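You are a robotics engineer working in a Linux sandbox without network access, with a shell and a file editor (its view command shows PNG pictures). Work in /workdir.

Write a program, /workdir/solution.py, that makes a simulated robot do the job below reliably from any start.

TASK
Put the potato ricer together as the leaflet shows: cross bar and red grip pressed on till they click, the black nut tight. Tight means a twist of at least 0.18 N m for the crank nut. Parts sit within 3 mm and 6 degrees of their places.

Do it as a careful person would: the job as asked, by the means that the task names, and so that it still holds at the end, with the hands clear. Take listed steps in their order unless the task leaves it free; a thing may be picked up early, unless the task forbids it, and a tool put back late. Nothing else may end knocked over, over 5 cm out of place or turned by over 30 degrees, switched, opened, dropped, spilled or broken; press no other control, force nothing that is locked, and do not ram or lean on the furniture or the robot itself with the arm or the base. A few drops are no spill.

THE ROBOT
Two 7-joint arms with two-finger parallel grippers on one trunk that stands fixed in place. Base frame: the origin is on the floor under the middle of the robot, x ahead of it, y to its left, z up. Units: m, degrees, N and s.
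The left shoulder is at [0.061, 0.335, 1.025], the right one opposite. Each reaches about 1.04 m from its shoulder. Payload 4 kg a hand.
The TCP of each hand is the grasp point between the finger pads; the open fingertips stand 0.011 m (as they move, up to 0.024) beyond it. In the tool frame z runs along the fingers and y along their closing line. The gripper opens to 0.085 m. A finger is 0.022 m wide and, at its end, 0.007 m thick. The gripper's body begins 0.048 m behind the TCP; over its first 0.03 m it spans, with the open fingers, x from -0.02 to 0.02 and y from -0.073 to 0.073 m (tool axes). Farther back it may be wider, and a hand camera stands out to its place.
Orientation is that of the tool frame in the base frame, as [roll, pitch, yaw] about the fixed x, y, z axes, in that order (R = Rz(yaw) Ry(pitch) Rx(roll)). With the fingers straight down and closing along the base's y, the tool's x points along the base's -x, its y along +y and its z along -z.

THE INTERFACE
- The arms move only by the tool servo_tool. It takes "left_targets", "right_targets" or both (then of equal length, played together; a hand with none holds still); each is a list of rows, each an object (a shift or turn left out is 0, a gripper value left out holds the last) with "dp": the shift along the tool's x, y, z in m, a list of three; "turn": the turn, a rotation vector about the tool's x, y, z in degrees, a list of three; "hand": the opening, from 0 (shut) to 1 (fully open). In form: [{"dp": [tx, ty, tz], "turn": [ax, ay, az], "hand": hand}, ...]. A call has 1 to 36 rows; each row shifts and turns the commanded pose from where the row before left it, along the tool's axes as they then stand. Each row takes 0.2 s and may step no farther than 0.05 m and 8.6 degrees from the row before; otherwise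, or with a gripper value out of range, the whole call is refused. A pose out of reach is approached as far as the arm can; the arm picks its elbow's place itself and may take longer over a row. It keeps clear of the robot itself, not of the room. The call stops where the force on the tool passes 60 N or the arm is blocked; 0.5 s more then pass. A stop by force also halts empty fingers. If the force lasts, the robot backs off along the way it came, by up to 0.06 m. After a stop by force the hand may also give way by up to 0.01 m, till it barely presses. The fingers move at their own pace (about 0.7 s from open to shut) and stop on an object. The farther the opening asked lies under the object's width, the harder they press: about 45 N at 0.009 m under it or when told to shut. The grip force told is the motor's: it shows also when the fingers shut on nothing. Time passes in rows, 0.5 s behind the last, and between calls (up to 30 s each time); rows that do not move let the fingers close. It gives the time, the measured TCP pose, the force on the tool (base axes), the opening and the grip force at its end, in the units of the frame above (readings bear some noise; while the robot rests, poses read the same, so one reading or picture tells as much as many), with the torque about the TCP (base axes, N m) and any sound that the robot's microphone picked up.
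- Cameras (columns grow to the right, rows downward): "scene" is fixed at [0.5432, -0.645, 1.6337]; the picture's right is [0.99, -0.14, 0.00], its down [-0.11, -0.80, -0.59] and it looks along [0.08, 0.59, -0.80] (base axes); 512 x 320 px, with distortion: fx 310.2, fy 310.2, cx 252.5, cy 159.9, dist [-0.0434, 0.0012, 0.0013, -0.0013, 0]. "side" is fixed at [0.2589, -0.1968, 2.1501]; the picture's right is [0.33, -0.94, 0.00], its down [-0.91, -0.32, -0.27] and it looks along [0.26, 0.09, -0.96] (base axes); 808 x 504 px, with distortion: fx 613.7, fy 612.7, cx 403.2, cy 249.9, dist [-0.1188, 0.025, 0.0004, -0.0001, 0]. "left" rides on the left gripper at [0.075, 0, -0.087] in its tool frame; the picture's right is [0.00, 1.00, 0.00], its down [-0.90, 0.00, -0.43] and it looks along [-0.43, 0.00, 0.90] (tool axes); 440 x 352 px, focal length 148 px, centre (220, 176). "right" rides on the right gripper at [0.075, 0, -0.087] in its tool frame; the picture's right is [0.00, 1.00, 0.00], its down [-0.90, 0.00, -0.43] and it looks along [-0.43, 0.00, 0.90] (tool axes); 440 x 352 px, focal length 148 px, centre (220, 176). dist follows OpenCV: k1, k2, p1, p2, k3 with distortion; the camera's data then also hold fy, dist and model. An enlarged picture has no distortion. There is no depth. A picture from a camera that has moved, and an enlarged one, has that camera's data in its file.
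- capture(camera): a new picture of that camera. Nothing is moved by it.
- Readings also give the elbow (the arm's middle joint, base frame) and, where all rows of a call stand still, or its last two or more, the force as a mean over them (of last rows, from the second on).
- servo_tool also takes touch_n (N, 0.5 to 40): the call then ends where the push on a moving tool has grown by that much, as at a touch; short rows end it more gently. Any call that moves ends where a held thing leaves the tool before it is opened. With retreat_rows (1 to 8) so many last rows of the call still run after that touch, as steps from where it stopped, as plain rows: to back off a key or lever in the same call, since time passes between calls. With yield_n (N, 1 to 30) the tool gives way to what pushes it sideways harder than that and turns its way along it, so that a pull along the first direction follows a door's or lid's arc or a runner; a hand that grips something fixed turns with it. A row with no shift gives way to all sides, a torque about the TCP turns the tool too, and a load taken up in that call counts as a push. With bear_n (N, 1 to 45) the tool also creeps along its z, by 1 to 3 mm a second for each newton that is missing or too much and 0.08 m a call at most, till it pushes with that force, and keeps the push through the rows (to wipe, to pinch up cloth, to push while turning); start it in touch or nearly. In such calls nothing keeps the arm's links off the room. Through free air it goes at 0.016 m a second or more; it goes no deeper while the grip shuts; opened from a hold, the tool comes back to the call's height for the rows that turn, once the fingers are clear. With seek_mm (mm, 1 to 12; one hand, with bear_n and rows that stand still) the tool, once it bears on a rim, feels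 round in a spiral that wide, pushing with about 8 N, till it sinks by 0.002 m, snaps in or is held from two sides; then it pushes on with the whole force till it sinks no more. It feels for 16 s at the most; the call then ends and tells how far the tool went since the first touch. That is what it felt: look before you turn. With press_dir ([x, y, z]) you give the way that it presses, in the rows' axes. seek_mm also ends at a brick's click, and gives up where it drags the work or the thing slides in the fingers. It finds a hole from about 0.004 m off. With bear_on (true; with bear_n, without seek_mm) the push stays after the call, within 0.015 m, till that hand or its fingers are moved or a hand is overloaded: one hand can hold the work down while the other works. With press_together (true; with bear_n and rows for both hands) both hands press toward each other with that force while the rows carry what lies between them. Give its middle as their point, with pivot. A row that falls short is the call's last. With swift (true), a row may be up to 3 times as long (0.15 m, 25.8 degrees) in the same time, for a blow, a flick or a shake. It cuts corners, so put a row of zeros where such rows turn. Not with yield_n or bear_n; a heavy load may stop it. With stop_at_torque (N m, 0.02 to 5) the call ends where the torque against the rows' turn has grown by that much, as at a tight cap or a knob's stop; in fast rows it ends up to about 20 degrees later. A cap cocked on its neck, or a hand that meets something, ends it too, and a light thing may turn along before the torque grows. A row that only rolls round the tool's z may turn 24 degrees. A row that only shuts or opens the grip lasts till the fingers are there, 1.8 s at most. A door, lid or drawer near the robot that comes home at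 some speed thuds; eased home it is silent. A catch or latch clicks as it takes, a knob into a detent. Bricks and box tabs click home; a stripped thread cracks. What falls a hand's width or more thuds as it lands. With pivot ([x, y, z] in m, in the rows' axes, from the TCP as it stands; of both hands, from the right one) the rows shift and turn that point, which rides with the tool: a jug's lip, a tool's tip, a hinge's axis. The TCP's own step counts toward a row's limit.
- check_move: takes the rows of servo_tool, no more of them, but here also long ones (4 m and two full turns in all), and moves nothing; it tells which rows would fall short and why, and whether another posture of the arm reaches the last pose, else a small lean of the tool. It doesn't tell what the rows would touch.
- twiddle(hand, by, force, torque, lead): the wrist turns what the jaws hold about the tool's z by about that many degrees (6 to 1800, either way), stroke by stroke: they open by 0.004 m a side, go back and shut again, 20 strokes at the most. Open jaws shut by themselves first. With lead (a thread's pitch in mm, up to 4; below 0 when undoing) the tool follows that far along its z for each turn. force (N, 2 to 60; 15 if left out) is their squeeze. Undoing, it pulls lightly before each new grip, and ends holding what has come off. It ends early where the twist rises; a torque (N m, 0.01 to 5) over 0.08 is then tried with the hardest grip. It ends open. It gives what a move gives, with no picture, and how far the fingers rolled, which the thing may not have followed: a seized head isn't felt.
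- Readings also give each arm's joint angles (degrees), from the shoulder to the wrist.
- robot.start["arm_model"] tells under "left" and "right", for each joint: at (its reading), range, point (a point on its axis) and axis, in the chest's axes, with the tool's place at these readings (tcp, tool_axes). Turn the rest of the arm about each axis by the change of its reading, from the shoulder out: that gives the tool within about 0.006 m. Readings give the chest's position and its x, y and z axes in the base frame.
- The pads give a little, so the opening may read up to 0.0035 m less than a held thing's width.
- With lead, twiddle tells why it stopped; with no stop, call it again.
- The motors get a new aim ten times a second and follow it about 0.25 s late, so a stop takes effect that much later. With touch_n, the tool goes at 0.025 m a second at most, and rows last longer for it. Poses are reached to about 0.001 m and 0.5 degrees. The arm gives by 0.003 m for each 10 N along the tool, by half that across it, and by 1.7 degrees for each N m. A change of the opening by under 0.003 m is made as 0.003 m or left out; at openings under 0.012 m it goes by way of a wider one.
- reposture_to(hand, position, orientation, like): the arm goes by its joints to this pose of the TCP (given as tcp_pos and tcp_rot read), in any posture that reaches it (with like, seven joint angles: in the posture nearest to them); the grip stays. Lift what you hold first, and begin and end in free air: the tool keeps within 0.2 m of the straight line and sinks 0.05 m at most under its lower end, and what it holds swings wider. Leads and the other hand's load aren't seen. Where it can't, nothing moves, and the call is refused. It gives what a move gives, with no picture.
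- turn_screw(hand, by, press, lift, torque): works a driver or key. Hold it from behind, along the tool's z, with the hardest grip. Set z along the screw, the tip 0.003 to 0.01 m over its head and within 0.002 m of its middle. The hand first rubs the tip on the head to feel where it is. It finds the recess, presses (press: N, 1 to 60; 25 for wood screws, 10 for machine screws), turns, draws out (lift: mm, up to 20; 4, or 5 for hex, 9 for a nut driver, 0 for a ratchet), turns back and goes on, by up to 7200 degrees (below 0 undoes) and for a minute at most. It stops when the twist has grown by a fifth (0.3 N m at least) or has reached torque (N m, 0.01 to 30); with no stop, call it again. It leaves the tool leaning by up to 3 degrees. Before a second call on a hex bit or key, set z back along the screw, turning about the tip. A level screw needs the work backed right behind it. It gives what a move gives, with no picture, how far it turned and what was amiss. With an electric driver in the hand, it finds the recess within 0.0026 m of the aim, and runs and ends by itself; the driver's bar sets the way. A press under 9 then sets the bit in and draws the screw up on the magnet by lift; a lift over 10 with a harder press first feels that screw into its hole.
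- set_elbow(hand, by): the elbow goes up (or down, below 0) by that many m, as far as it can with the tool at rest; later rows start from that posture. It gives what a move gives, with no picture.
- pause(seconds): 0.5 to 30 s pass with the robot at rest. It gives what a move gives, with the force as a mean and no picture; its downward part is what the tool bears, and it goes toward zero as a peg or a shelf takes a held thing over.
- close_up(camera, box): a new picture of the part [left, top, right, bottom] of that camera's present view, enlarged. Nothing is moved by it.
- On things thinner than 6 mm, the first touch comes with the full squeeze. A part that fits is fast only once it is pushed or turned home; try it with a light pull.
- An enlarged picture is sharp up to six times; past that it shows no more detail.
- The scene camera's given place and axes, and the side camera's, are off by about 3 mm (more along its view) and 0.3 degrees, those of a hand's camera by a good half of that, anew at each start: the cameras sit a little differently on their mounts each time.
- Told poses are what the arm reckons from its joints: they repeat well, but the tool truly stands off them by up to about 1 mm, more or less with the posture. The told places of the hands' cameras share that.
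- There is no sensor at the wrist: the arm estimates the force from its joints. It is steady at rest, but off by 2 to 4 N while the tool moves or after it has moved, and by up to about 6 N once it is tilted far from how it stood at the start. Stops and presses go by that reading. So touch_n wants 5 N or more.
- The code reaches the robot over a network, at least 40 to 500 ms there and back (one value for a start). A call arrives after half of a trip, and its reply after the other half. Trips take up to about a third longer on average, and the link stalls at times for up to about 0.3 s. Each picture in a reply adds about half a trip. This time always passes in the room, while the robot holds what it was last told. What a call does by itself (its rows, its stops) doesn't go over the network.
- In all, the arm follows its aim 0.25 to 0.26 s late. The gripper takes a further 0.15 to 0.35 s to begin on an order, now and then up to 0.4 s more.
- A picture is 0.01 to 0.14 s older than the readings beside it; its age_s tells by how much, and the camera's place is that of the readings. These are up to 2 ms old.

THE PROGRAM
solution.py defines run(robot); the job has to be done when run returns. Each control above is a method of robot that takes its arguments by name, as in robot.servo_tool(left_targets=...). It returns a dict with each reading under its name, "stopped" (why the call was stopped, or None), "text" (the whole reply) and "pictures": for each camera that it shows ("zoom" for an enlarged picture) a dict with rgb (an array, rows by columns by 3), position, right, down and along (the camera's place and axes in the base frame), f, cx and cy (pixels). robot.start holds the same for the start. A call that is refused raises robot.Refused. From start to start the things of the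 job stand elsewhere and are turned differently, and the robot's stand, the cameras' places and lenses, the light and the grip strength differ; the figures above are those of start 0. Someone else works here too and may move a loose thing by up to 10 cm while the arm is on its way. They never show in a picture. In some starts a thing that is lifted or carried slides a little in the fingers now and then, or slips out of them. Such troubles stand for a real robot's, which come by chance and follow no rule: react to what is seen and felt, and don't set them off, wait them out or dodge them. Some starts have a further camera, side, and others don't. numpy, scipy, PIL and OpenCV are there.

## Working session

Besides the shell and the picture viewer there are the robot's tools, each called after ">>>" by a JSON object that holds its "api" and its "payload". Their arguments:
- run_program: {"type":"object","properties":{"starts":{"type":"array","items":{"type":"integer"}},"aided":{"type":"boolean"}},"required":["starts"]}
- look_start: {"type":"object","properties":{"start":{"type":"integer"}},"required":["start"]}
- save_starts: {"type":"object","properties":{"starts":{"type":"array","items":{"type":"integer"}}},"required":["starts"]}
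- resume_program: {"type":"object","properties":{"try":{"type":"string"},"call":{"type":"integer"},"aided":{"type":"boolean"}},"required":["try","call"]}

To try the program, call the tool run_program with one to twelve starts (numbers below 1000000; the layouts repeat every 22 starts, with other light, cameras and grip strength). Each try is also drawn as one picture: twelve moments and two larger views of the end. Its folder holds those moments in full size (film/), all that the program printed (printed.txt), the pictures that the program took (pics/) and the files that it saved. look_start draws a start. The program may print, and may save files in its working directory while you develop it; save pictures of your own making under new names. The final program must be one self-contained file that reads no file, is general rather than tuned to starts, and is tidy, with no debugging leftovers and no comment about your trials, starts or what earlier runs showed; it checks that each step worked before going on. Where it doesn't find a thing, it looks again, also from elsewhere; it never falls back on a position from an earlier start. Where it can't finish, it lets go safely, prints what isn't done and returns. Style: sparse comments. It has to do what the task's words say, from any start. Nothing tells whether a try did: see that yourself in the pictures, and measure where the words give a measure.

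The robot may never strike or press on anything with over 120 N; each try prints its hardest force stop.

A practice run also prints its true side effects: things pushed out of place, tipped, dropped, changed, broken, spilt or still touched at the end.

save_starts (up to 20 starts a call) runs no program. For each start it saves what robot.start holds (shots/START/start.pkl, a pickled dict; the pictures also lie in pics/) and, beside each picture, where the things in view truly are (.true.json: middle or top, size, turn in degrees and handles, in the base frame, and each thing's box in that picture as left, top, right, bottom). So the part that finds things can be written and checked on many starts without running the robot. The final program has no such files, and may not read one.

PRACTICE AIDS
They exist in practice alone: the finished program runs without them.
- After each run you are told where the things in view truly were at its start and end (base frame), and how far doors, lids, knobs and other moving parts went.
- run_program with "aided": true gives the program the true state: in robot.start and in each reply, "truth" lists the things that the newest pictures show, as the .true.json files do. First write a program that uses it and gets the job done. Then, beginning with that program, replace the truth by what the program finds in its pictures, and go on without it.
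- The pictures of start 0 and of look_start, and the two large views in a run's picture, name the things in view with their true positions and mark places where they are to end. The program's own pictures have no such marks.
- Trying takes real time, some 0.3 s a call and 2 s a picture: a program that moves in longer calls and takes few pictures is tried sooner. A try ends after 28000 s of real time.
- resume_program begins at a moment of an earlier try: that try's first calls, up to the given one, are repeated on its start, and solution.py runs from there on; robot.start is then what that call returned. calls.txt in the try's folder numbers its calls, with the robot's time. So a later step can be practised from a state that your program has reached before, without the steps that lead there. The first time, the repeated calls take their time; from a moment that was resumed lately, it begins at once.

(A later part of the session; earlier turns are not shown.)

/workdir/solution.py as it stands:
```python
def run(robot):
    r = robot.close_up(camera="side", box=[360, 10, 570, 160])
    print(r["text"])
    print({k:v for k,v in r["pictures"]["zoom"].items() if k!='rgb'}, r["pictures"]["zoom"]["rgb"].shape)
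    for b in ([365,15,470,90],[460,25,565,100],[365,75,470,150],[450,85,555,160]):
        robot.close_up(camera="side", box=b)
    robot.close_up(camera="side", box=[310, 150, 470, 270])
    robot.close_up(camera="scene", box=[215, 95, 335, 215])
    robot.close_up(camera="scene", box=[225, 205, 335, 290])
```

View /workdir/runs/003_start0/film.png

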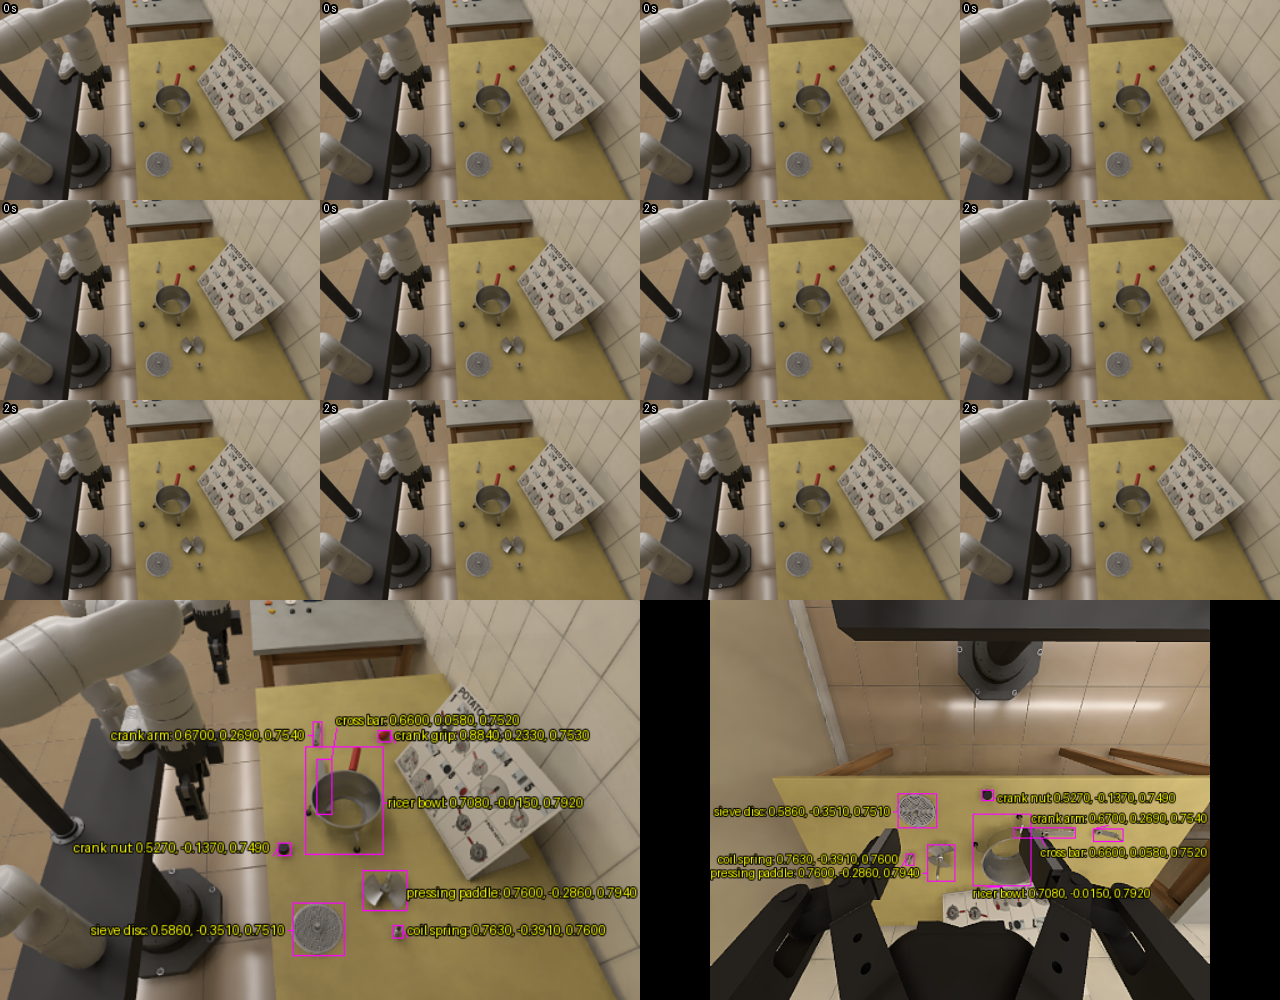

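View /workdir/runs/003_start0/pics/001_zoom.png

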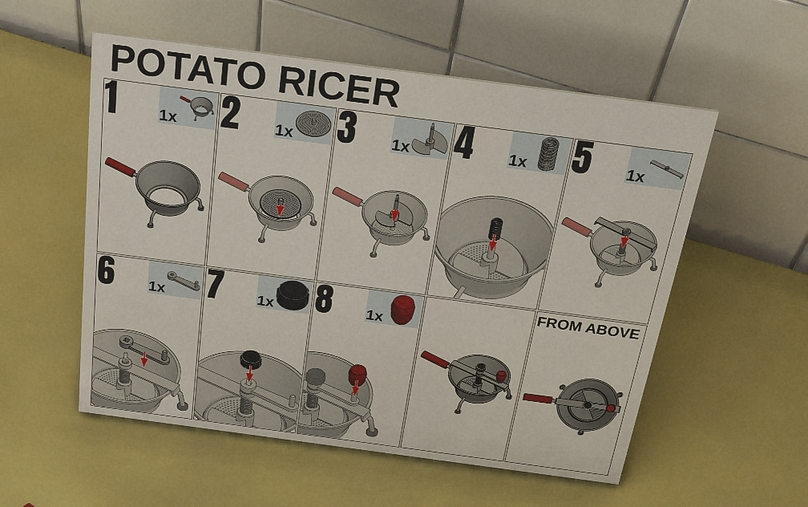

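View /workdir/runs/003_start0/pics/002_zoom.png

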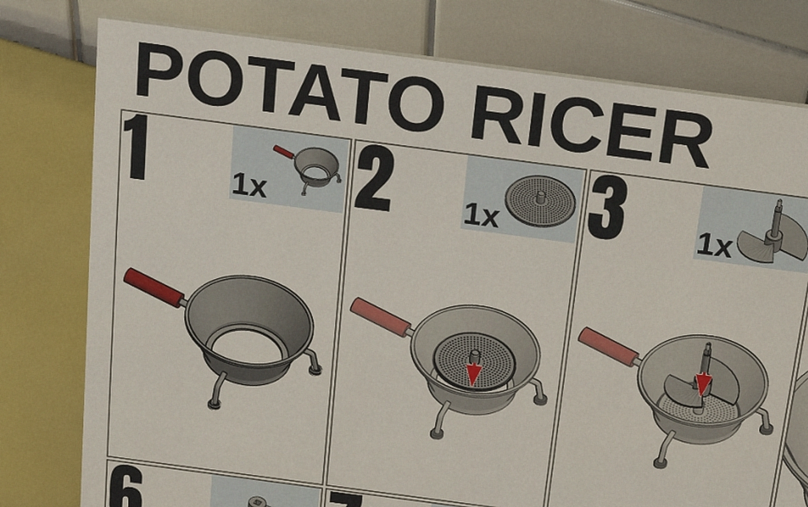

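View /workdir/runs/003_start0/pics/003_zoom.png

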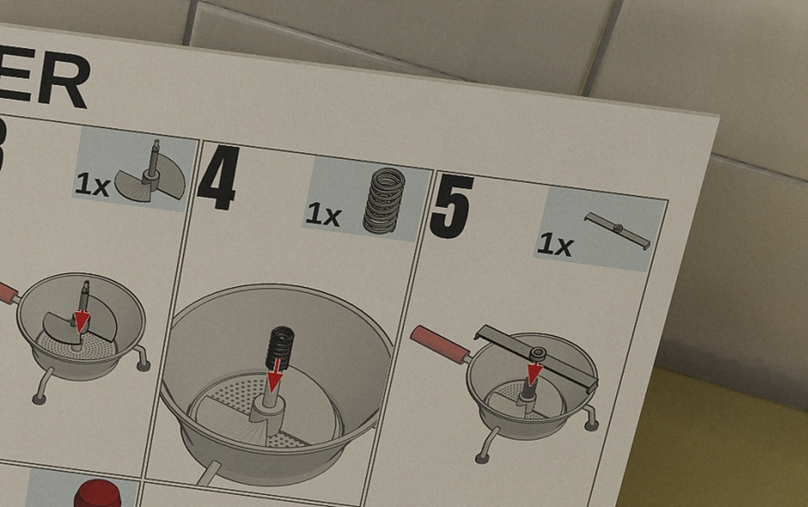

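View /workdir/runs/003_start0/pics/004_zoom.png

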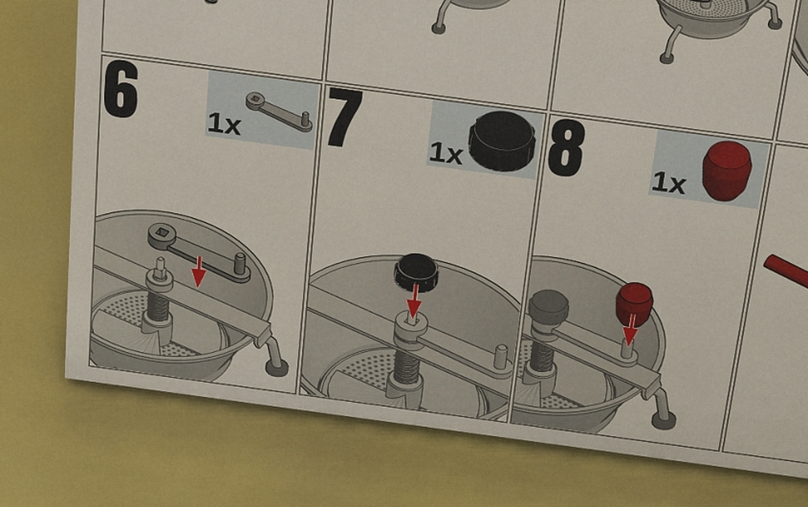

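View /workdir/runs/003_start0/pics/005_zoom.png

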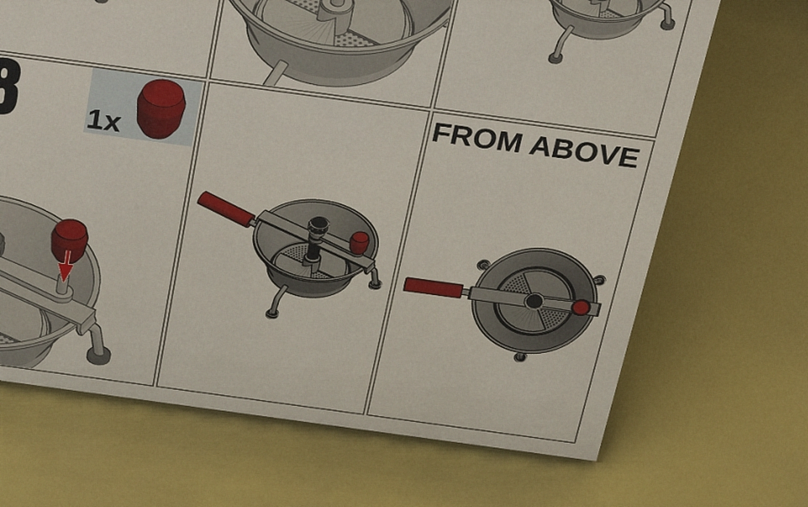

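View /workdir/runs/003_start0/pics/006_zoom.png

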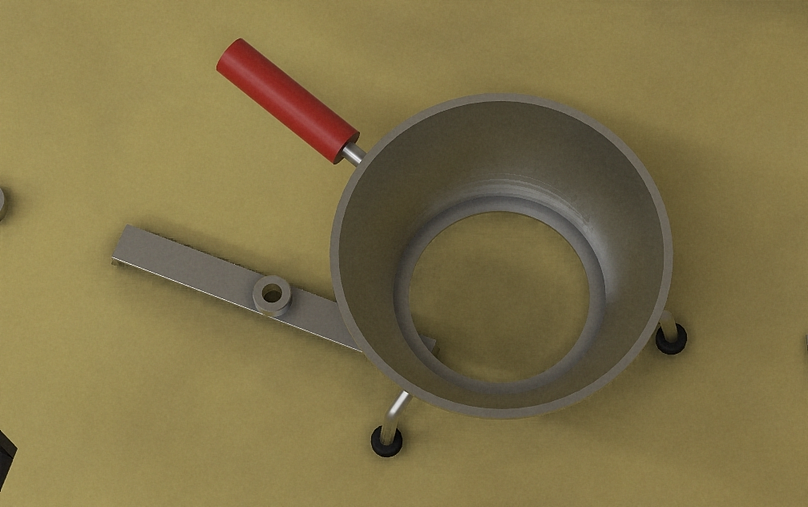

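```bash
cd /workdir; mkdir -p dev; python3 -c "
import cv2, numpy as np
ims=[cv2.imread(f'shots/{i}/pics/000_scene.png') for i in range(24)]
ims=[cv2.putText(cv2.resize(m,(400,250),interpolation=cv2.INTER_AREA),str(i),(5,20),0,0.7,(0,0,255),2) for i,m in enumerate(ims)]
cv2.imwrite('dev/m.png',np.vstack([np.hstack(ims[r*4:r*4+4]) for r in range(6)]))
"
```

```text
(no output)
```

View /workdir/dev/m.png

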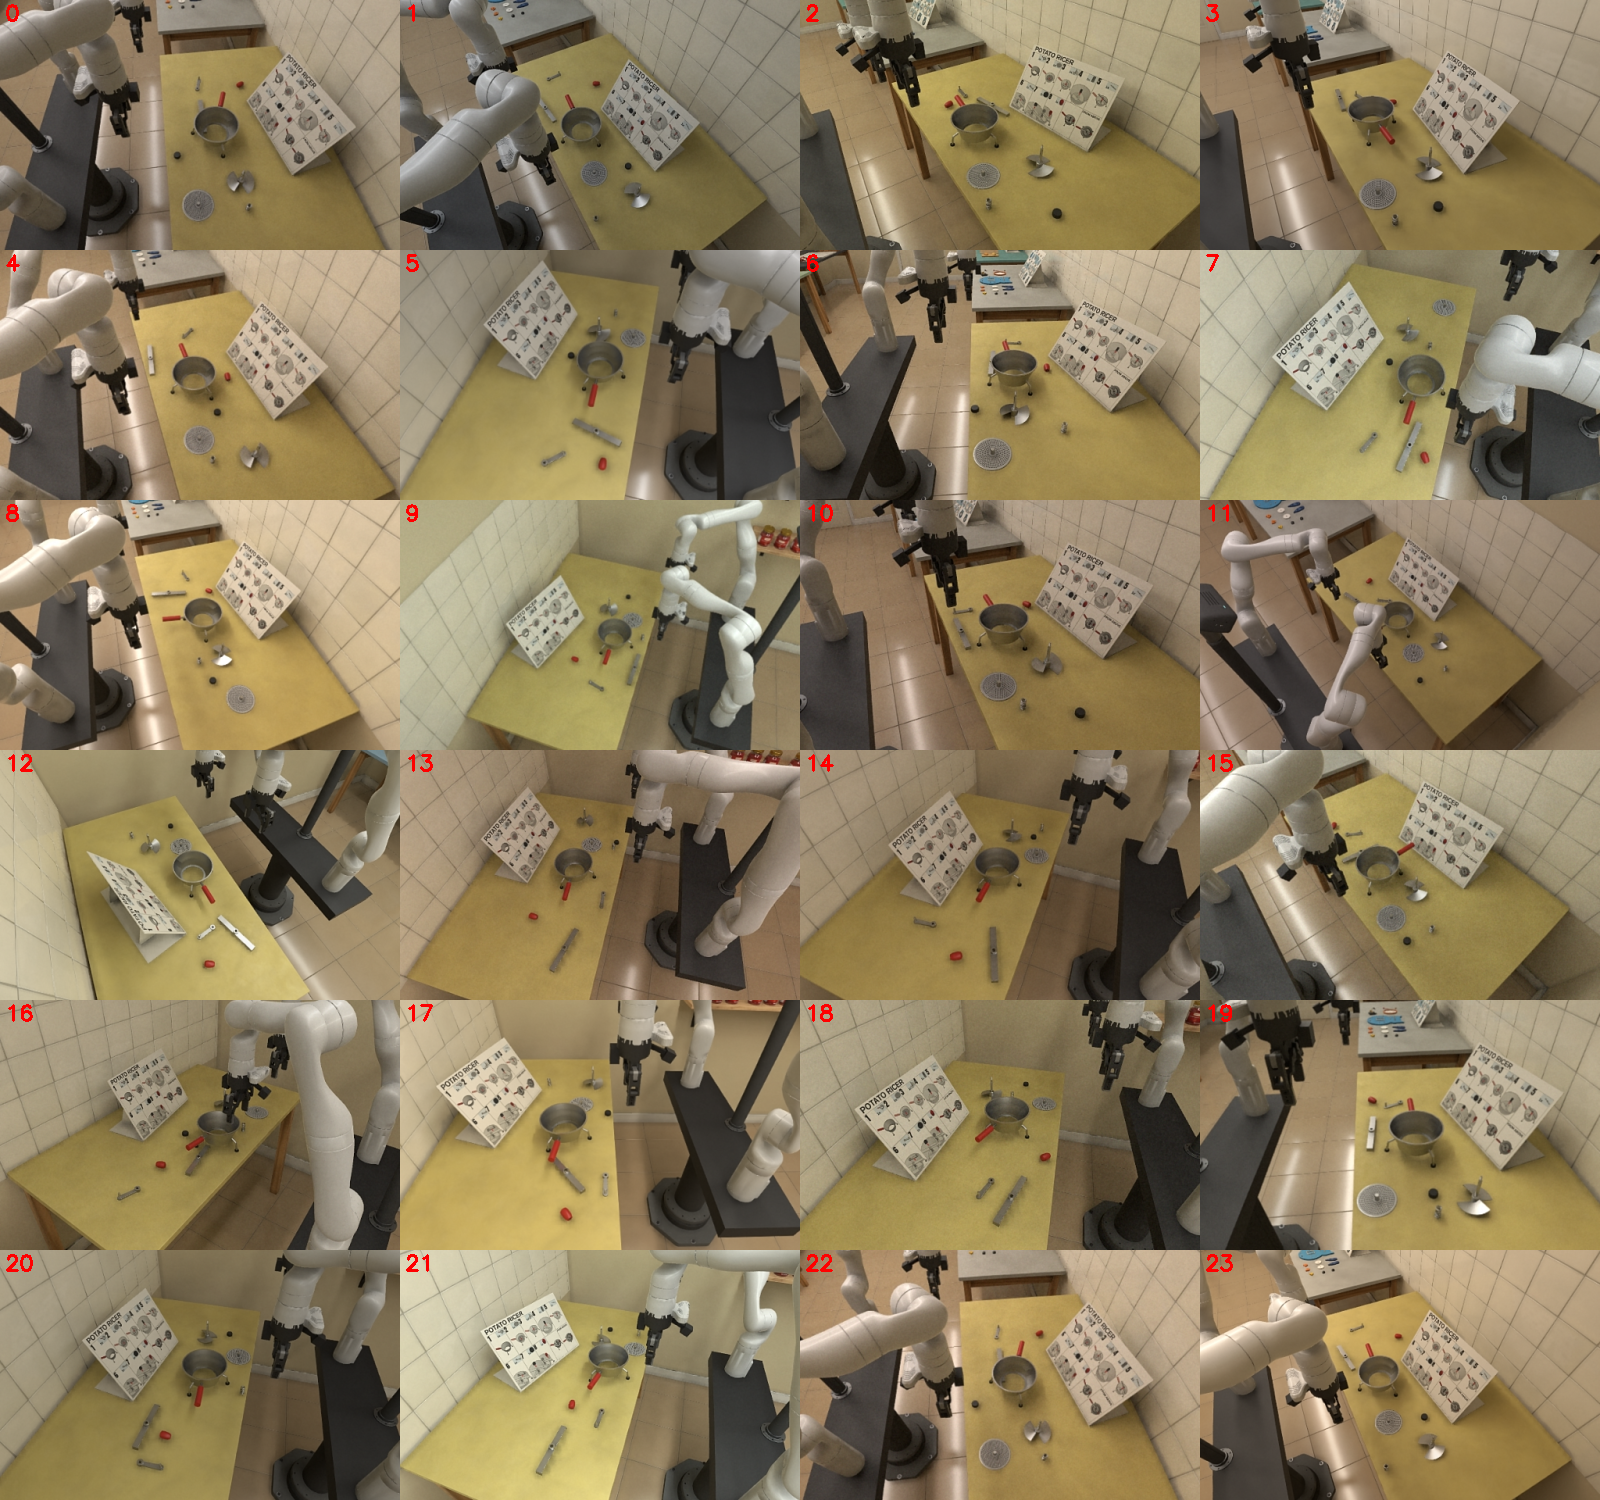

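```bash
cd /workdir; cat > dev/base0.py <<'E'
import numpy as np, cv2, pickle
from scipy.spatial.transform import Rotation as Rot
np.set_printoptions(precision=4, suppress=True, linewidth=150)
CAM_P = np.array([0.075, 0, -0.087])
def down(yaw, tilt=0.0):
    return (Rot.from_euler('xyz', [180, 0, 180 + yaw], degrees=True) * Rot.from_euler('y', tilt, degrees=True)).as_matrix()
def project(c, P):
    d = np.asarray(P, float) - c['position']
    z = d @ c['along']
    return np.stack([c['cx'] + c['f'] * (d @ c['right']) / z, c['cy'] + c['f'] * (d @ c['down']) / z], -1)
class Arm:
    def __init__(s, robot, name):
        s.robot, s.name = robot, name
        s.take(robot.start)
    def take(s, r):
        s.r = r
        s.p = np.array(r[s.name + '_tcp_pos'], float)
        s.R = Rot.from_euler('xyz', r[s.name + '_tcp_rot'], degrees=True).as_matrix()
        s.f = np.array(r[s.name + '_wrist_force']); s.t = np.array(r[s.name + '_ft_torque'])
        s.gap = r[s.name + '_finger_gap']; s.q = r.get(s.name + '_joint angles')
        return r
    def rows(s, p, R, step=0.04, turn=8.0, hand=None, p0=None, R0=None):
        p0 = s.p if p0 is None else p0; R0 = s.R if R0 is None else R0
        rv = Rot.from_matrix(R0.T @ R).as_rotvec()
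        n = int(max(1, np.ceil(np.linalg.norm(p - p0) / step), np.ceil(np.degrees(np.linalg.norm(rv)) / turn)))
        out = []
        for i in range(n):
            Ri = R0 @ Rot.from_rotvec(rv * i / n).as_matrix()
            row = {'dp': [float(v) for v in Ri.T @ (p - p0) / n], 'turn': [float(v) for v in np.degrees(rv) / n]}
            if hand is not None: row['hand'] = float(hand)
            out.append(row)
        return out
    def play(s, rows, **kw):
        for i in range(0, len(rows), 36):
            r = s.take(s.robot.servo_tool(**{s.name + '_targets': rows[i:i + 36]}, **kw))
            if r['stopped']: print('   stopped:', r['stopped']); break
        return r
    def go(s, p, R=None, hand=None, step=0.04, **kw):
        p = np.array(p, float); R = s.R if R is None else R
        r = s.play(s.rows(p, R, step=step, hand=hand), **kw)
        print(s.name, 'go', p, 'err mm', (s.p - p) * 1e3, 'deg', np.degrees(Rot.from_matrix(s.R @ R.T).as_rotvec()).round(2), 'f', s.f, 'gap', s.gap, 'q', s.q)
        return r
    def cam(s):
        return dict(position=s.p + s.R @ CAM_P, right=s.R @ [0, 1, 0], down=s.R @ [-0.9032, 0, -0.4292], along=s.R @ [-0.4292, 0, 0.9032], f=148.2, cx=220., cy=176.)
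    def zoom(s, P, radius):
        c = s.cam(); u = project(c, P); h = max(30, c['f'] * radius / ((np.array(P) - c['position']) @ c['along']))
        h = min(h, 175); w = h * 1.25
        x = np.clip(u[0], w, 440 - w); y = np.clip(u[1], h, 352 - h)
        return s.robot.close_up(camera=s.name, box=[float(x - w), float(y - h), float(x + w), float(y + h)])['pictures']['zoom']
    def view(s, P, dist, yaw, tilt):
        R = down(yaw, tilt)
        along = R @ [-0.4292, 0, 0.9032]
        s.go(np.array(P) - dist * along - R @ CAM_P, R)
E
cat > dev/e1.py <<'E'
def run(robot):
    L, R = Arm(robot, 'left'), Arm(robot, 'right')
    print(robot.start.keys()); print(robot.start['truth'])
    r = R.go([0.5, -0.3, 1.05], down(0))
    print(r['text']); print(r.keys(), r['pictures'].keys())
    T = {'disc': [0.68,-0.13,0.75], 'paddle': [0.77,-0.31,0.79], 'spring': [0.55,-0.12,0.76], 'nut': [0.54,-0.17,0.75]}
    R.go([0.62, -0.13, 0.95], down(0)); R.go([0.66, -0.13, 0.82], down(0))
    z = R.zoom(T['disc'], 0.065); print({k: v for k, v in z.items() if k != 'rgb'}, z['rgb'].shape)
    R.zoom(T['disc'], 0.02)
    R.go([0.62, -0.13, 0.95], down(0))
    R.go([0.77, -0.31, 0.95], down(0)); R.go([0.77, -0.31, 0.89], down(0))
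    R.zoom(T['paddle'], 0.07); R.zoom([0.77,-0.31,0.84], 0.015)
    R.go([0.77, -0.31, 0.95], down(0)); R.go([0.55, -0.12, 0.95], down(0)); R.go([0.55, -0.12, 0.82], down(0))
    R.zoom(T['spring'], 0.03); R.go([0.54, -0.17, 0.82], down(0)); R.zoom(T['nut'], 0.02)
    R.go([0.45, -0.3, 1.05], down(0))
    L.go([0.53, 0.22, 0.95], down(0)); L.go([0.53, 0.22, 0.82], down(0)); L.zoom([0.53,0.22,0.75], 0.05)
    L.go([0.63, 0.48, 0.95], down(0)); L.go([0.63, 0.48, 0.84], down(0)); L.zoom([0.63,0.48,0.75], 0.09)
    L.go([0.81, 0.38, 0.84], down(0)); L.zoom([0.81,0.38,0.75], 0.03)
    L.go([0.69, 0.15, 1.0], down(0));L.zoom([0.69,0.15,0.8], 0.15)
E
cat dev/base0.py dev/e1.py > solution.py
```

```text
(no output)
```

>>> {"api": "run_program", "payload": {"starts": [13], "aided": true}}

```text
start 13: the program ran to its end; ended at 36 s after 27 calls; force stops 0; side effects: none; picture: runs/004_start13/film.png
truly, at the start (base frame, m): ricer bowl middle [0.688, 0.155, 0.792], turned -84.0 degrees; sieve disc middle [0.675, -0.126, 0.751], turned -27.0 degrees; pressing paddle middle [0.768, -0.312, 0.794], turned -43.0 degrees; coil spring middle [0.548, -0.123, 0.76], turned 135.0 degrees; crank arm middle [0.531, 0.219, 0.754], turned 96.0 degrees; cross bar middle [0.626, 0.484, 0.752], turned 77.0 degrees; crank nut middle [0.539, -0.171, 0.749], turned -167.0 degrees; crank grip middle [0.809, 0.382, 0.753], turned 177.0 degrees
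truly, at the end (base frame, m): ricer bowl middle [0.688, 0.155, 0.792], turned -84.0 degrees; sieve disc middle [0.675, -0.126, 0.751], turned -27.0 degrees; pressing paddle middle [0.768, -0.312, 0.794], turned -43.0 degrees; coil spring middle [0.548, -0.123, 0.76], turned 135.0 degrees; crank arm middle [0.531, 0.219, 0.754], turned 96.0 degrees; cross bar middle [0.626, 0.484, 0.752], turned 77.0 degrees; crank nut middle [0.539, -0.171, 0.749], turned -167.0 degrees; crank grip middle [0.809, 0.382, 0.753], turned 177.0 degrees; potato ricer leaflet middle [1.002, 0.003, 0.873], turned -93.0 degrees
 85.0, 137.6]
right go [ 0.66 -0.13  0.82] err mm [ 0.5 -0.3  0.4] deg [0. 0. 0.] f [ 1.4 -0.3  2.5] gap 0.0852 q [-0.1, 64.7, -50.0, 57.9, 45.9, 74.6, 137.8]
{'position': array([ 0.5856, -0.1297,  0.907 ]), 'right': array([ 0.0007,  1.    , -0.0005]), 'down': array([ 0.9025, -0.0004,  0.4307]), 'along': array([ 0.4307, -0.0008, -0.9025]), 'f': 494.6, 'cx': 219.3, 'cy': 127.8, 'age_s': 0.083} (352, 440, 3)
right go [ 0.62 -0.13  0.95] err mm [-0.7 -0.1  0.5] deg [ 0.1 -0.1  0. ] f [ 1.1 -0.1  0.6] gap 0.0852 q [-1.3, 52.5, -53.4, 59.0, 39.8, 84.5, 137.6]
right go [ 0.77 -0.31  0.95] err mm [-13.3  14.4  -0.5] deg [-0.3 -0.2 -0. ] f [ 0.3 -0.1 -0.7] gap 0.0852 q [2.2, 71.3, -48.6, 3.0, 48.2, 106.5, 175.6]
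right go [ 0.77 -0.31  0.89] err mm [-0.1  1.4 -0.8] deg [ 0.1 -0.1  0.1] f [ 0.5 -0.5  0.9] gap 0.0852 q [-2.1, 73.5, -48.7, 12.2, 46.6, 98.1, 173.0]
right go [ 0.77 -0.31  0.95] err mm [ -2.4   1.  -30.5] deg [ 0.2 -0.3 -0.4] f [-0.1  0.   1.7] gap 0.0852 q [2.6, 75.1, -124.9, 1.5, 124.4, 105.5, 175.7]
right go [ 0.55 -0.12  0.95] err mm [ 1.2  0.2 -0.9] deg [ 0.1 -0.1  0.1] f [1.3 0.  1.8] gap 0.0852 q [-9.1, 69.6, -99.4, 74.5, 72.4, 103.8, 110.9]
right go [ 0.55 -0.12  0.82] err mm [-0.5 -0.8  0.5] deg [-0.2 -0.   0.1] f [1.  1.1 1.3] gap 0.0852 q [-11.2, 77.8, -89.5, 84.3, 77.9, 90.9, 106.9]
right go [ 0.54 -0.17  0.82] err mm [ 0.7 -0.1  0.2] deg [-0.1 -0.1  0.1] f [2.8 0.  1. ] gap 0.0852 q [-18.2, 77.8, -90.7, 90.3, 77.9, 90.7, 107.9]
right go [ 0.45 -0.3   1.05] err mm [-1.   0.1 -0.4] deg [-0.   0.  -0.4] f [1.6 0.  0.5] gap 0.0852 q [-43.3, 50.7, -104.8, 91.1, 49.7, 100.7, 122.6]
left go [0.53 0.22 0.95] err mm [ 0.4 -0.3  0.2] deg [-0.   0.2  0. ] f [ 0.2 -0.3 -0.3] gap 0.0852 q [-7.3, 32.5, -32.9, 86.2, 18.4, 67.0, 151.3]
left go [0.53 0.22 0.82] err mm [ 0.2  0.  -0.2] deg [0. 0. 0.] f [-0.6  0.3  0.8] gap 0.0852 q [-4.8, 42.4, -28.4, 96.1, 25.6, 48.1, 145.2]
left go [0.63 0.48 0.95] err mm [ 0.3 -0.2  0.7] deg [-0.1 -0.1 -0.1] f [-0.9  1.1 -2.1] gap 0.0852 q [-33.6, 49.3, -44.8, 60.3, 32.6, 81.5, 175.4]
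left go [0.63 0.48 0.84] err mm [ 0.2  1.2 -0.3] deg [-0.1 -0.1 -0. ] f [-1.6  0.5 -1. ] gap 0.0852 q [-34.1, 55.6, -41.7, 69.7, 36.4, 67.4, 171.7]
left go [0.81 0.38 0.84] err mm [-37.9  20.3  -0.3] deg [-0.1 -0.1  0.1] f [-3.2 -2.9 -1.3] gap 0.0852 q [-12.1, 79.8, -79.9, 16.9, 77.3, 96.8, 175.3]
left go [0.69 0.15 1.  ] err mm [ 0.   0.2 -0.9] deg [ 0.  -0.2  0.1] f [-2.5 -0.1 -0.4] gap 0.0852 q [4.3, 65.6, -82.3, 27.1, 71.9, 108.0, 147.3]
```

```bash
cd /workdir; head -c 3000 runs/004_start13/printed.txt | cut -c1-900; ls runs/004_start13/pics | grep png | tr '\n' ' '
cat > dev/mont.py <<'E'
import sys, cv2, numpy as np
def mont(files, out, cols=3, w=None):
    ims=[cv2.imread(f) for f in files]
    W=w or max(m.shape[1] for m in ims); H=max(int(m.shape[0]*W/m.shape[1]) for m in ims)
    o=[]
    for f,m in zip(files,ims):
        m=cv2.resize(m,(W,int(m.shape[0]*W/m.shape[1])),interpolation=cv2.INTER_AREA if W<m.shape[1] else cv2.INTER_CUBIC)
        c=np.zeros((H,W,3),np.uint8); c[:m.shape[0]]=m
        cv2.putText(c,f.split('/')[-1][:-4],(4,14),0,0.45,(0,0,255),1); o.append(c)
    while len(o)%cols: o.append(np.zeros_like(o[0]))
    cv2.imwrite(out,np.vstack([np.hstack(o[i:i+cols]) for i in range(0,len(o),cols)]))
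if __name__=='__main__':
    mont(sys.argv[3:], '/workdir/dev/m.png', int(sys.argv[1]), int(sys.argv[2]) or None)
E
python3 dev/mont.py 4 0 runs/004_start13/pics/*zoom.png
```

```text
dict_keys(['stopped', 'text', 'time_s', 'left_tcp_pos', 'left_tcp_rot', 'left_wrist_force', 'left_ft_torque', 'left_finger_gap', 'left_gripper_force', 'left_joint angles', 'left_elbow', 'right_tcp_pos', 'right_tcp_rot', 'right_wrist_force', 'right_ft_torque', 'right_finger_gap', 'right_gripper_force', 'right_joint angles', 'right_elbow', 'chest position', 'chest axes', 'truth', 'pictures', 'arm_model'])
[{'name': 'ricer bowl', 'centre': [0.688, 0.155, 0.792], 'size': [0.291, 0.201, 0.104], 'yaw': -84.0, 'tilt': 0, 'foot_top_z': [0.74, 0.844]}, {'name': 'sieve disc', 'centre': [0.675, -0.126, 0.751], 'size': [0.118, 0.118, 0.023], 'yaw': -27.0, 'tilt': 0, 'foot_top_z': [0.74, 0.763]}, {'name': 'pressing paddle', 'centre': [0.768, -0.312, 0.794], 'size': [0.106, 0.106, 0.109], 'yaw': -43.0, 'tilt': 0, 'foot_top_z': [0.74, 0.849]}, {'name': 'coil spring', 'centre': [0.548, -0.123, 0.76], 'size': [0.017, 0.017, 0.041], 'yaw': 135.0, 'tilt': 0, 'foot_top_z': [0.74, 0.781]}, {'name': 'crank arm', 'centre': [0.531, 0.219, 0.754], 'size': [0.09, 0.022, 0.028], 'yaw': 96.0, 'tilt': 0, 'foot_top_z': [0.74, 0.768]}, {'name': 'cross bar', 'centre': [0.626, 0.484, 0.752], 'size': [0.196, 0.022, 0.024], 'yaw': 77.0, 'tilt': 0, 'foot_top_z': [0.74, 0.764]}, {'name': 'crank nut', 'centre': [0.539, -0.1
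right go [ 0.5  -0.3   1.05] err mm [-0.1  0.   0.1] deg [ 0.2 -0.   0. ] f [0.7 1.8 0.8] gap 0.0852 q [-35.7, 32.3, -67.2, 81.9, 29.5, 84.9, 149.4]
time_s: 1.0
left_tcp_pos: [0.413, 0.2014, 1.0956]
left_tcp_rot: [-180.0, 0.0, 180.0]
left_wrist_force: [0.0, 0.0, 0.1]
left_ft_torque: [0.0, 0.0, 0.0]
left_finger_gap: 0.0852
left_gripper_force: 0.0
left_joint angles: [-10.7, 11.7, -38.1, 86.9, 7.3, 83.9, 152.4]
left_elbow: [0.1389, 0.352, 1.4379]
right_tcp_pos: [0.4999, -0.3, 1.0501]
right_tcp_rot: [179.8, 0.0, 180.0]
right_wrist_force: [0.7, 1.8, 0.8]
right_ft_torque: [-0.18, 0.19, 0.15]
right_finger_gap: 0.0852
right_gripper_force: 0.2
right_joint angles: [-35.7, 32.3, -67.2, 81.9, 29.5, 84.9, 149.4]
right_elbow: [0.2332, -0.4662, 1.3829]
right joints allow a turn about the tool's z of: [360.0, -50.0]
chest position: [0.0, -0.0, 1.0249]
chest axes: [[1.0, 0.0, 0.0], [0.0, 1.0, 0.0], [0.0, 0.0, 1.0]]
dict_keys(['stopped', 'text', 'time_s', 'left_tcp_pos', 'left_tcp_rot', 'left_wrist_force', 'left_ft_torque', 'left_finger_gap', 'left_gripper_force', 'left_joint angles', 'left_elbow', 'right_tcp_pos', 'right_tcp_rot', 'right_wrist_force', 'right_ft_torque', 'right_finger_gap', 'right_gripper_force', 'right_joint angles', 'right_elbow', "right joints allow a turn about the tool's z of", 'chest position', 'chest axes', 'truth', 'pictures']) dict_keys([])
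right go [ 0.62 -0.13  0.95] err mm [-0.6  0.3 -1.1] deg [-0.1  0.1  0. ] f [ 0.9
000_left.png 000_right.png 000_scene.png 000_side.png 004_zoom.png 005_zoom.png 010_zoom.png 011_zoom.png 016_zoom.png 019_zoom.png 024_zoom.png 027_zoom.png 030_zoom.png 032_zoom.png 
```

View /workdir/dev/m.png

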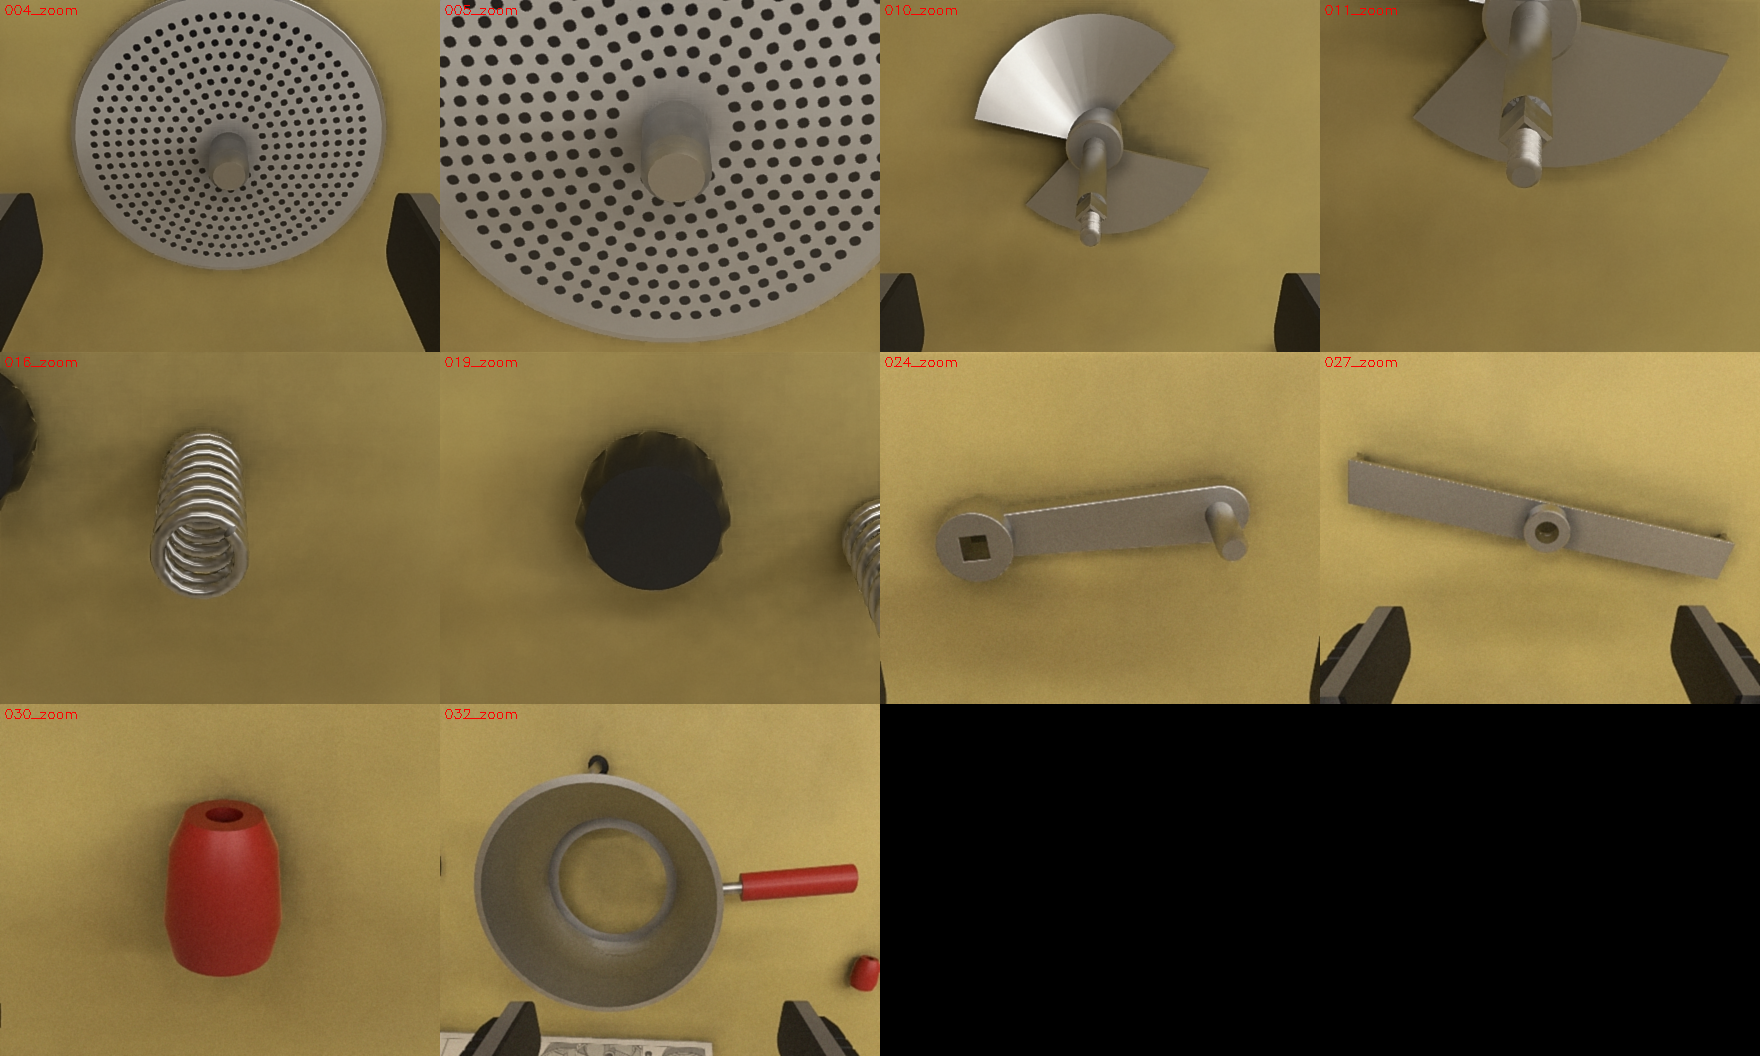

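```bash
cd /workdir
python3 -c "
import pickle, numpy as np
np.set_printoptions(precision=4,suppress=True)
from scipy.spatial.transform import Rotation as Rot
for i in (0,7):
  s=pickle.load(open(f'shots/{i}/start.pkl','rb'))
  for n in ('left','right'):
    m=s['arm_model'][n]
    P=np.array(m['point']);A=np.array(m['axis']);q=np.radians(m['at']); tcp=np.array(m['tcp']); T=np.array(m['tool_axes']).T
    # zero config
    for j in range(7):
        R=Rot.from_rotvec(-A[j]*q[j]).as_matrix()
        P[j+1:]=(P[j+1:]-P[j])@R.T+P[j]; A[j+1:]=A[j+1:]@R.T; tcp=R@(tcp-P[j])+P[j]; T=R@T
    print(i,n); print(np.hstack([P,A])); print(tcp,T.ravel())
"; cat runs/004_start13/calls.txt | head -30 | tr '\n' ';'
```

```text
0 left
[[ 0.06    0.33   -0.1284  0.      0.     -1.    ]
 [ 0.06    0.3353  0.     -0.0001  1.      0.    ]
 [ 0.06    0.3417  0.2103  0.      0.      1.    ]
 [ 0.0601  0.3353  0.4207 -0.0001  1.     -0.    ]
 [ 0.0601  0.329   0.6291  0.0001 -0.      1.    ]
 [ 0.0601  0.3288  0.7351 -0.      1.      0.    ]
 [ 0.0601  0.3287  0.9025 -0.     -0.      1.    ]]
[0.06   0.3287 1.0446] [-1. -0. -0.  0. -1. -0. -0. -0.  1.]
0 right
[[ 0.06   -0.33   -0.1284  0.      0.      1.    ]
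 [ 0.06   -0.3354  0.     -0.      1.      0.    ]
 [ 0.06   -0.3417  0.2104  0.      0.0001 -1.    ]
 [ 0.0599 -0.3354  0.4208 -0.      1.      0.    ]
 [ 0.06   -0.329   0.6292  0.      0.0001 -1.    ]
 [ 0.06   -0.3288  0.7352 -0.      1.      0.    ]
 [ 0.06   -0.3287  0.9026 -0.      0.0001 -1.    ]]
[ 0.06   -0.3287  1.0447] [-1.      0.0001  0.     -0.0001 -1.     -0.0001  0.     -0.0001  1.    ]
7 left
[[ 0.06    0.33   -0.1284  0.      0.     -1.    ]
 [ 0.06    0.3353  0.      0.0001  1.      0.    ]
 [ 0.0601  0.3418  0.2104  0.      0.      0.9999]
 [ 0.06    0.3353  0.4207  0.0001  1.     -0.    ]
 [ 0.06    0.329   0.6292  0.0002  0.0001  1.    ]
 [ 0.0601  0.3288  0.7351 -0.      1.0001 -0.    ]
 [ 0.0601  0.3286  0.9025  0.0001 -0.      1.    ]]
[0.0602 0.3287 1.0446] [-1.     -0.      0.0001  0.     -1.     -0.      0.0001 -0.      1.    ]
7 right
[[ 0.06   -0.33   -0.1284  0.      0.      1.    ]
 [ 0.06   -0.3354 -0.     -0.0001  1.      0.    ]
 [ 0.06   -0.3418  0.2103  0.     -0.     -1.    ]
 [ 0.06   -0.3354  0.4208 -0.0001  1.      0.0001]
 [ 0.06   -0.329   0.6292  0.      0.     -1.    ]
 [ 0.06   -0.3288  0.7352 -0.0001  1.      0.    ]
 [ 0.06   -0.3287  0.9027  0.      0.0001 -1.    ]]
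[ 0.06   -0.3287  1.0447] [-1.      0.0001 -0.     -0.0001 -1.     -0.0001 -0.     -0.0001  1.    ]
1 1.0 s servo_tool;2 2.7 s servo_tool;3 4.1 s servo_tool;4 4.1 s close_up;5 4.2 s close_up;6 5.5 s servo_tool;7 8.6 s servo_tool;8 9.5 s servo_tool;9 9.6 s close_up;10 9.6 s close_up;11 14.1 s servo_tool;12 17.5 s servo_tool;13 19.0 s servo_tool;14 19.1 s close_up;15 20.2 s servo_tool;16 20.2 s close_up;17 22.4 s servo_tool;18 23.9 s servo_tool;19 25.3 s servo_tool;20 25.3 s close_up;21 28.2 s servo_tool;22 30.1 s servo_tool;23 30.2 s close_up;24 32.6 s servo_tool;25 32.7 s close_up;26 35.6 s servo_tool;27 35.7 s close_up;
```

```bash
cd /workdir; cat > dev/e2.py <<'E'
def run(robot):
    L, R = Arm(robot, 'left'), Arm(robot, 'right')
    T = {t['name'].split()[-1]: np.array(t['centre']) for t in robot.start['truth']}
    print(T)
    Rt = down(0, -45)
    R.go([0.55, -0.46, 0.95], down(-20, -20))
    d = T['disc']
    R.go([d[0]-0.02, d[1], 0.90], down(-20, -45)); R.go([d[0]-0.02, d[1], 0.79]); R.zoom(d, 0.06); R.zoom(d, 0.015)
    R.go([d[0]-0.02, d[1], 0.90])
    d = T['paddle']
    R.go([0.68, -0.27, 0.92], down(0, -45)); R.go([0.67, -0.27, 0.83]); R.zoom(d, 0.06); R.zoom([d[0], d[1], 0.835], 0.015); R.zoom([d[0], d[1], 0.76], 0.015)
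    R.go([0.68, -0.27, 0.92]); d = T['spring']
    R.go([d[0], d[1], 0.92]); R.go([d[0], d[1], 0.80]); R.zoom(d, 0.02)
    R.go([d[0], d[1], 0.92]); d = T['nut']
    R.go([d[0], d[1]-0.07, 0.92], down(20, -45)); R.go([d[0], d[1]-0.07, 0.84]); R.zoom(d, 0.02)
    R.zoom([0.62, 0.025, 0.79], 0.1)
    R.go([d[0], d[1]-0.07, 0.92]); R.go([0.5, -0.3, 1.0], down(0))
    d = T['arm']
    L.go([d[0]-0.02, d[1], 0.92], down(-10, -45)); L.go([d[0]-0.0, d[1], 0.80]); L.zoom(d, 0.045)
    L.zoom(d + 0.034*np.array([np.cos(1.2), np.sin(1.2), 0]), 0.015); L.zoom(d - 0.034*np.array([np.cos(1.2), np.sin(1.2), 0]), 0.015)
    L.go([d[0]-0.02, d[1], 0.92]); d = T['bar']
    L.go([d[0], d[1], 0.92]); L.go([d[0], d[1], 0.81]); L.zoom(d, 0.09); L.zoom(d, 0.015)
    L.zoom(d + 0.092*np.array([np.cos(1.43), np.sin(1.43), 0]), 0.015); L.zoom(d - 0.092*np.array([np.cos(1.43), np.sin(1.43), 0]), 0.015)
    L.zoom([0.62, 0.06, 0.79], 0.1)
    robot.capture(camera='scene'); robot.capture(camera='side')
E
cat dev/base0.py dev/e2.py > solution.py
```

```text
(no output)
```

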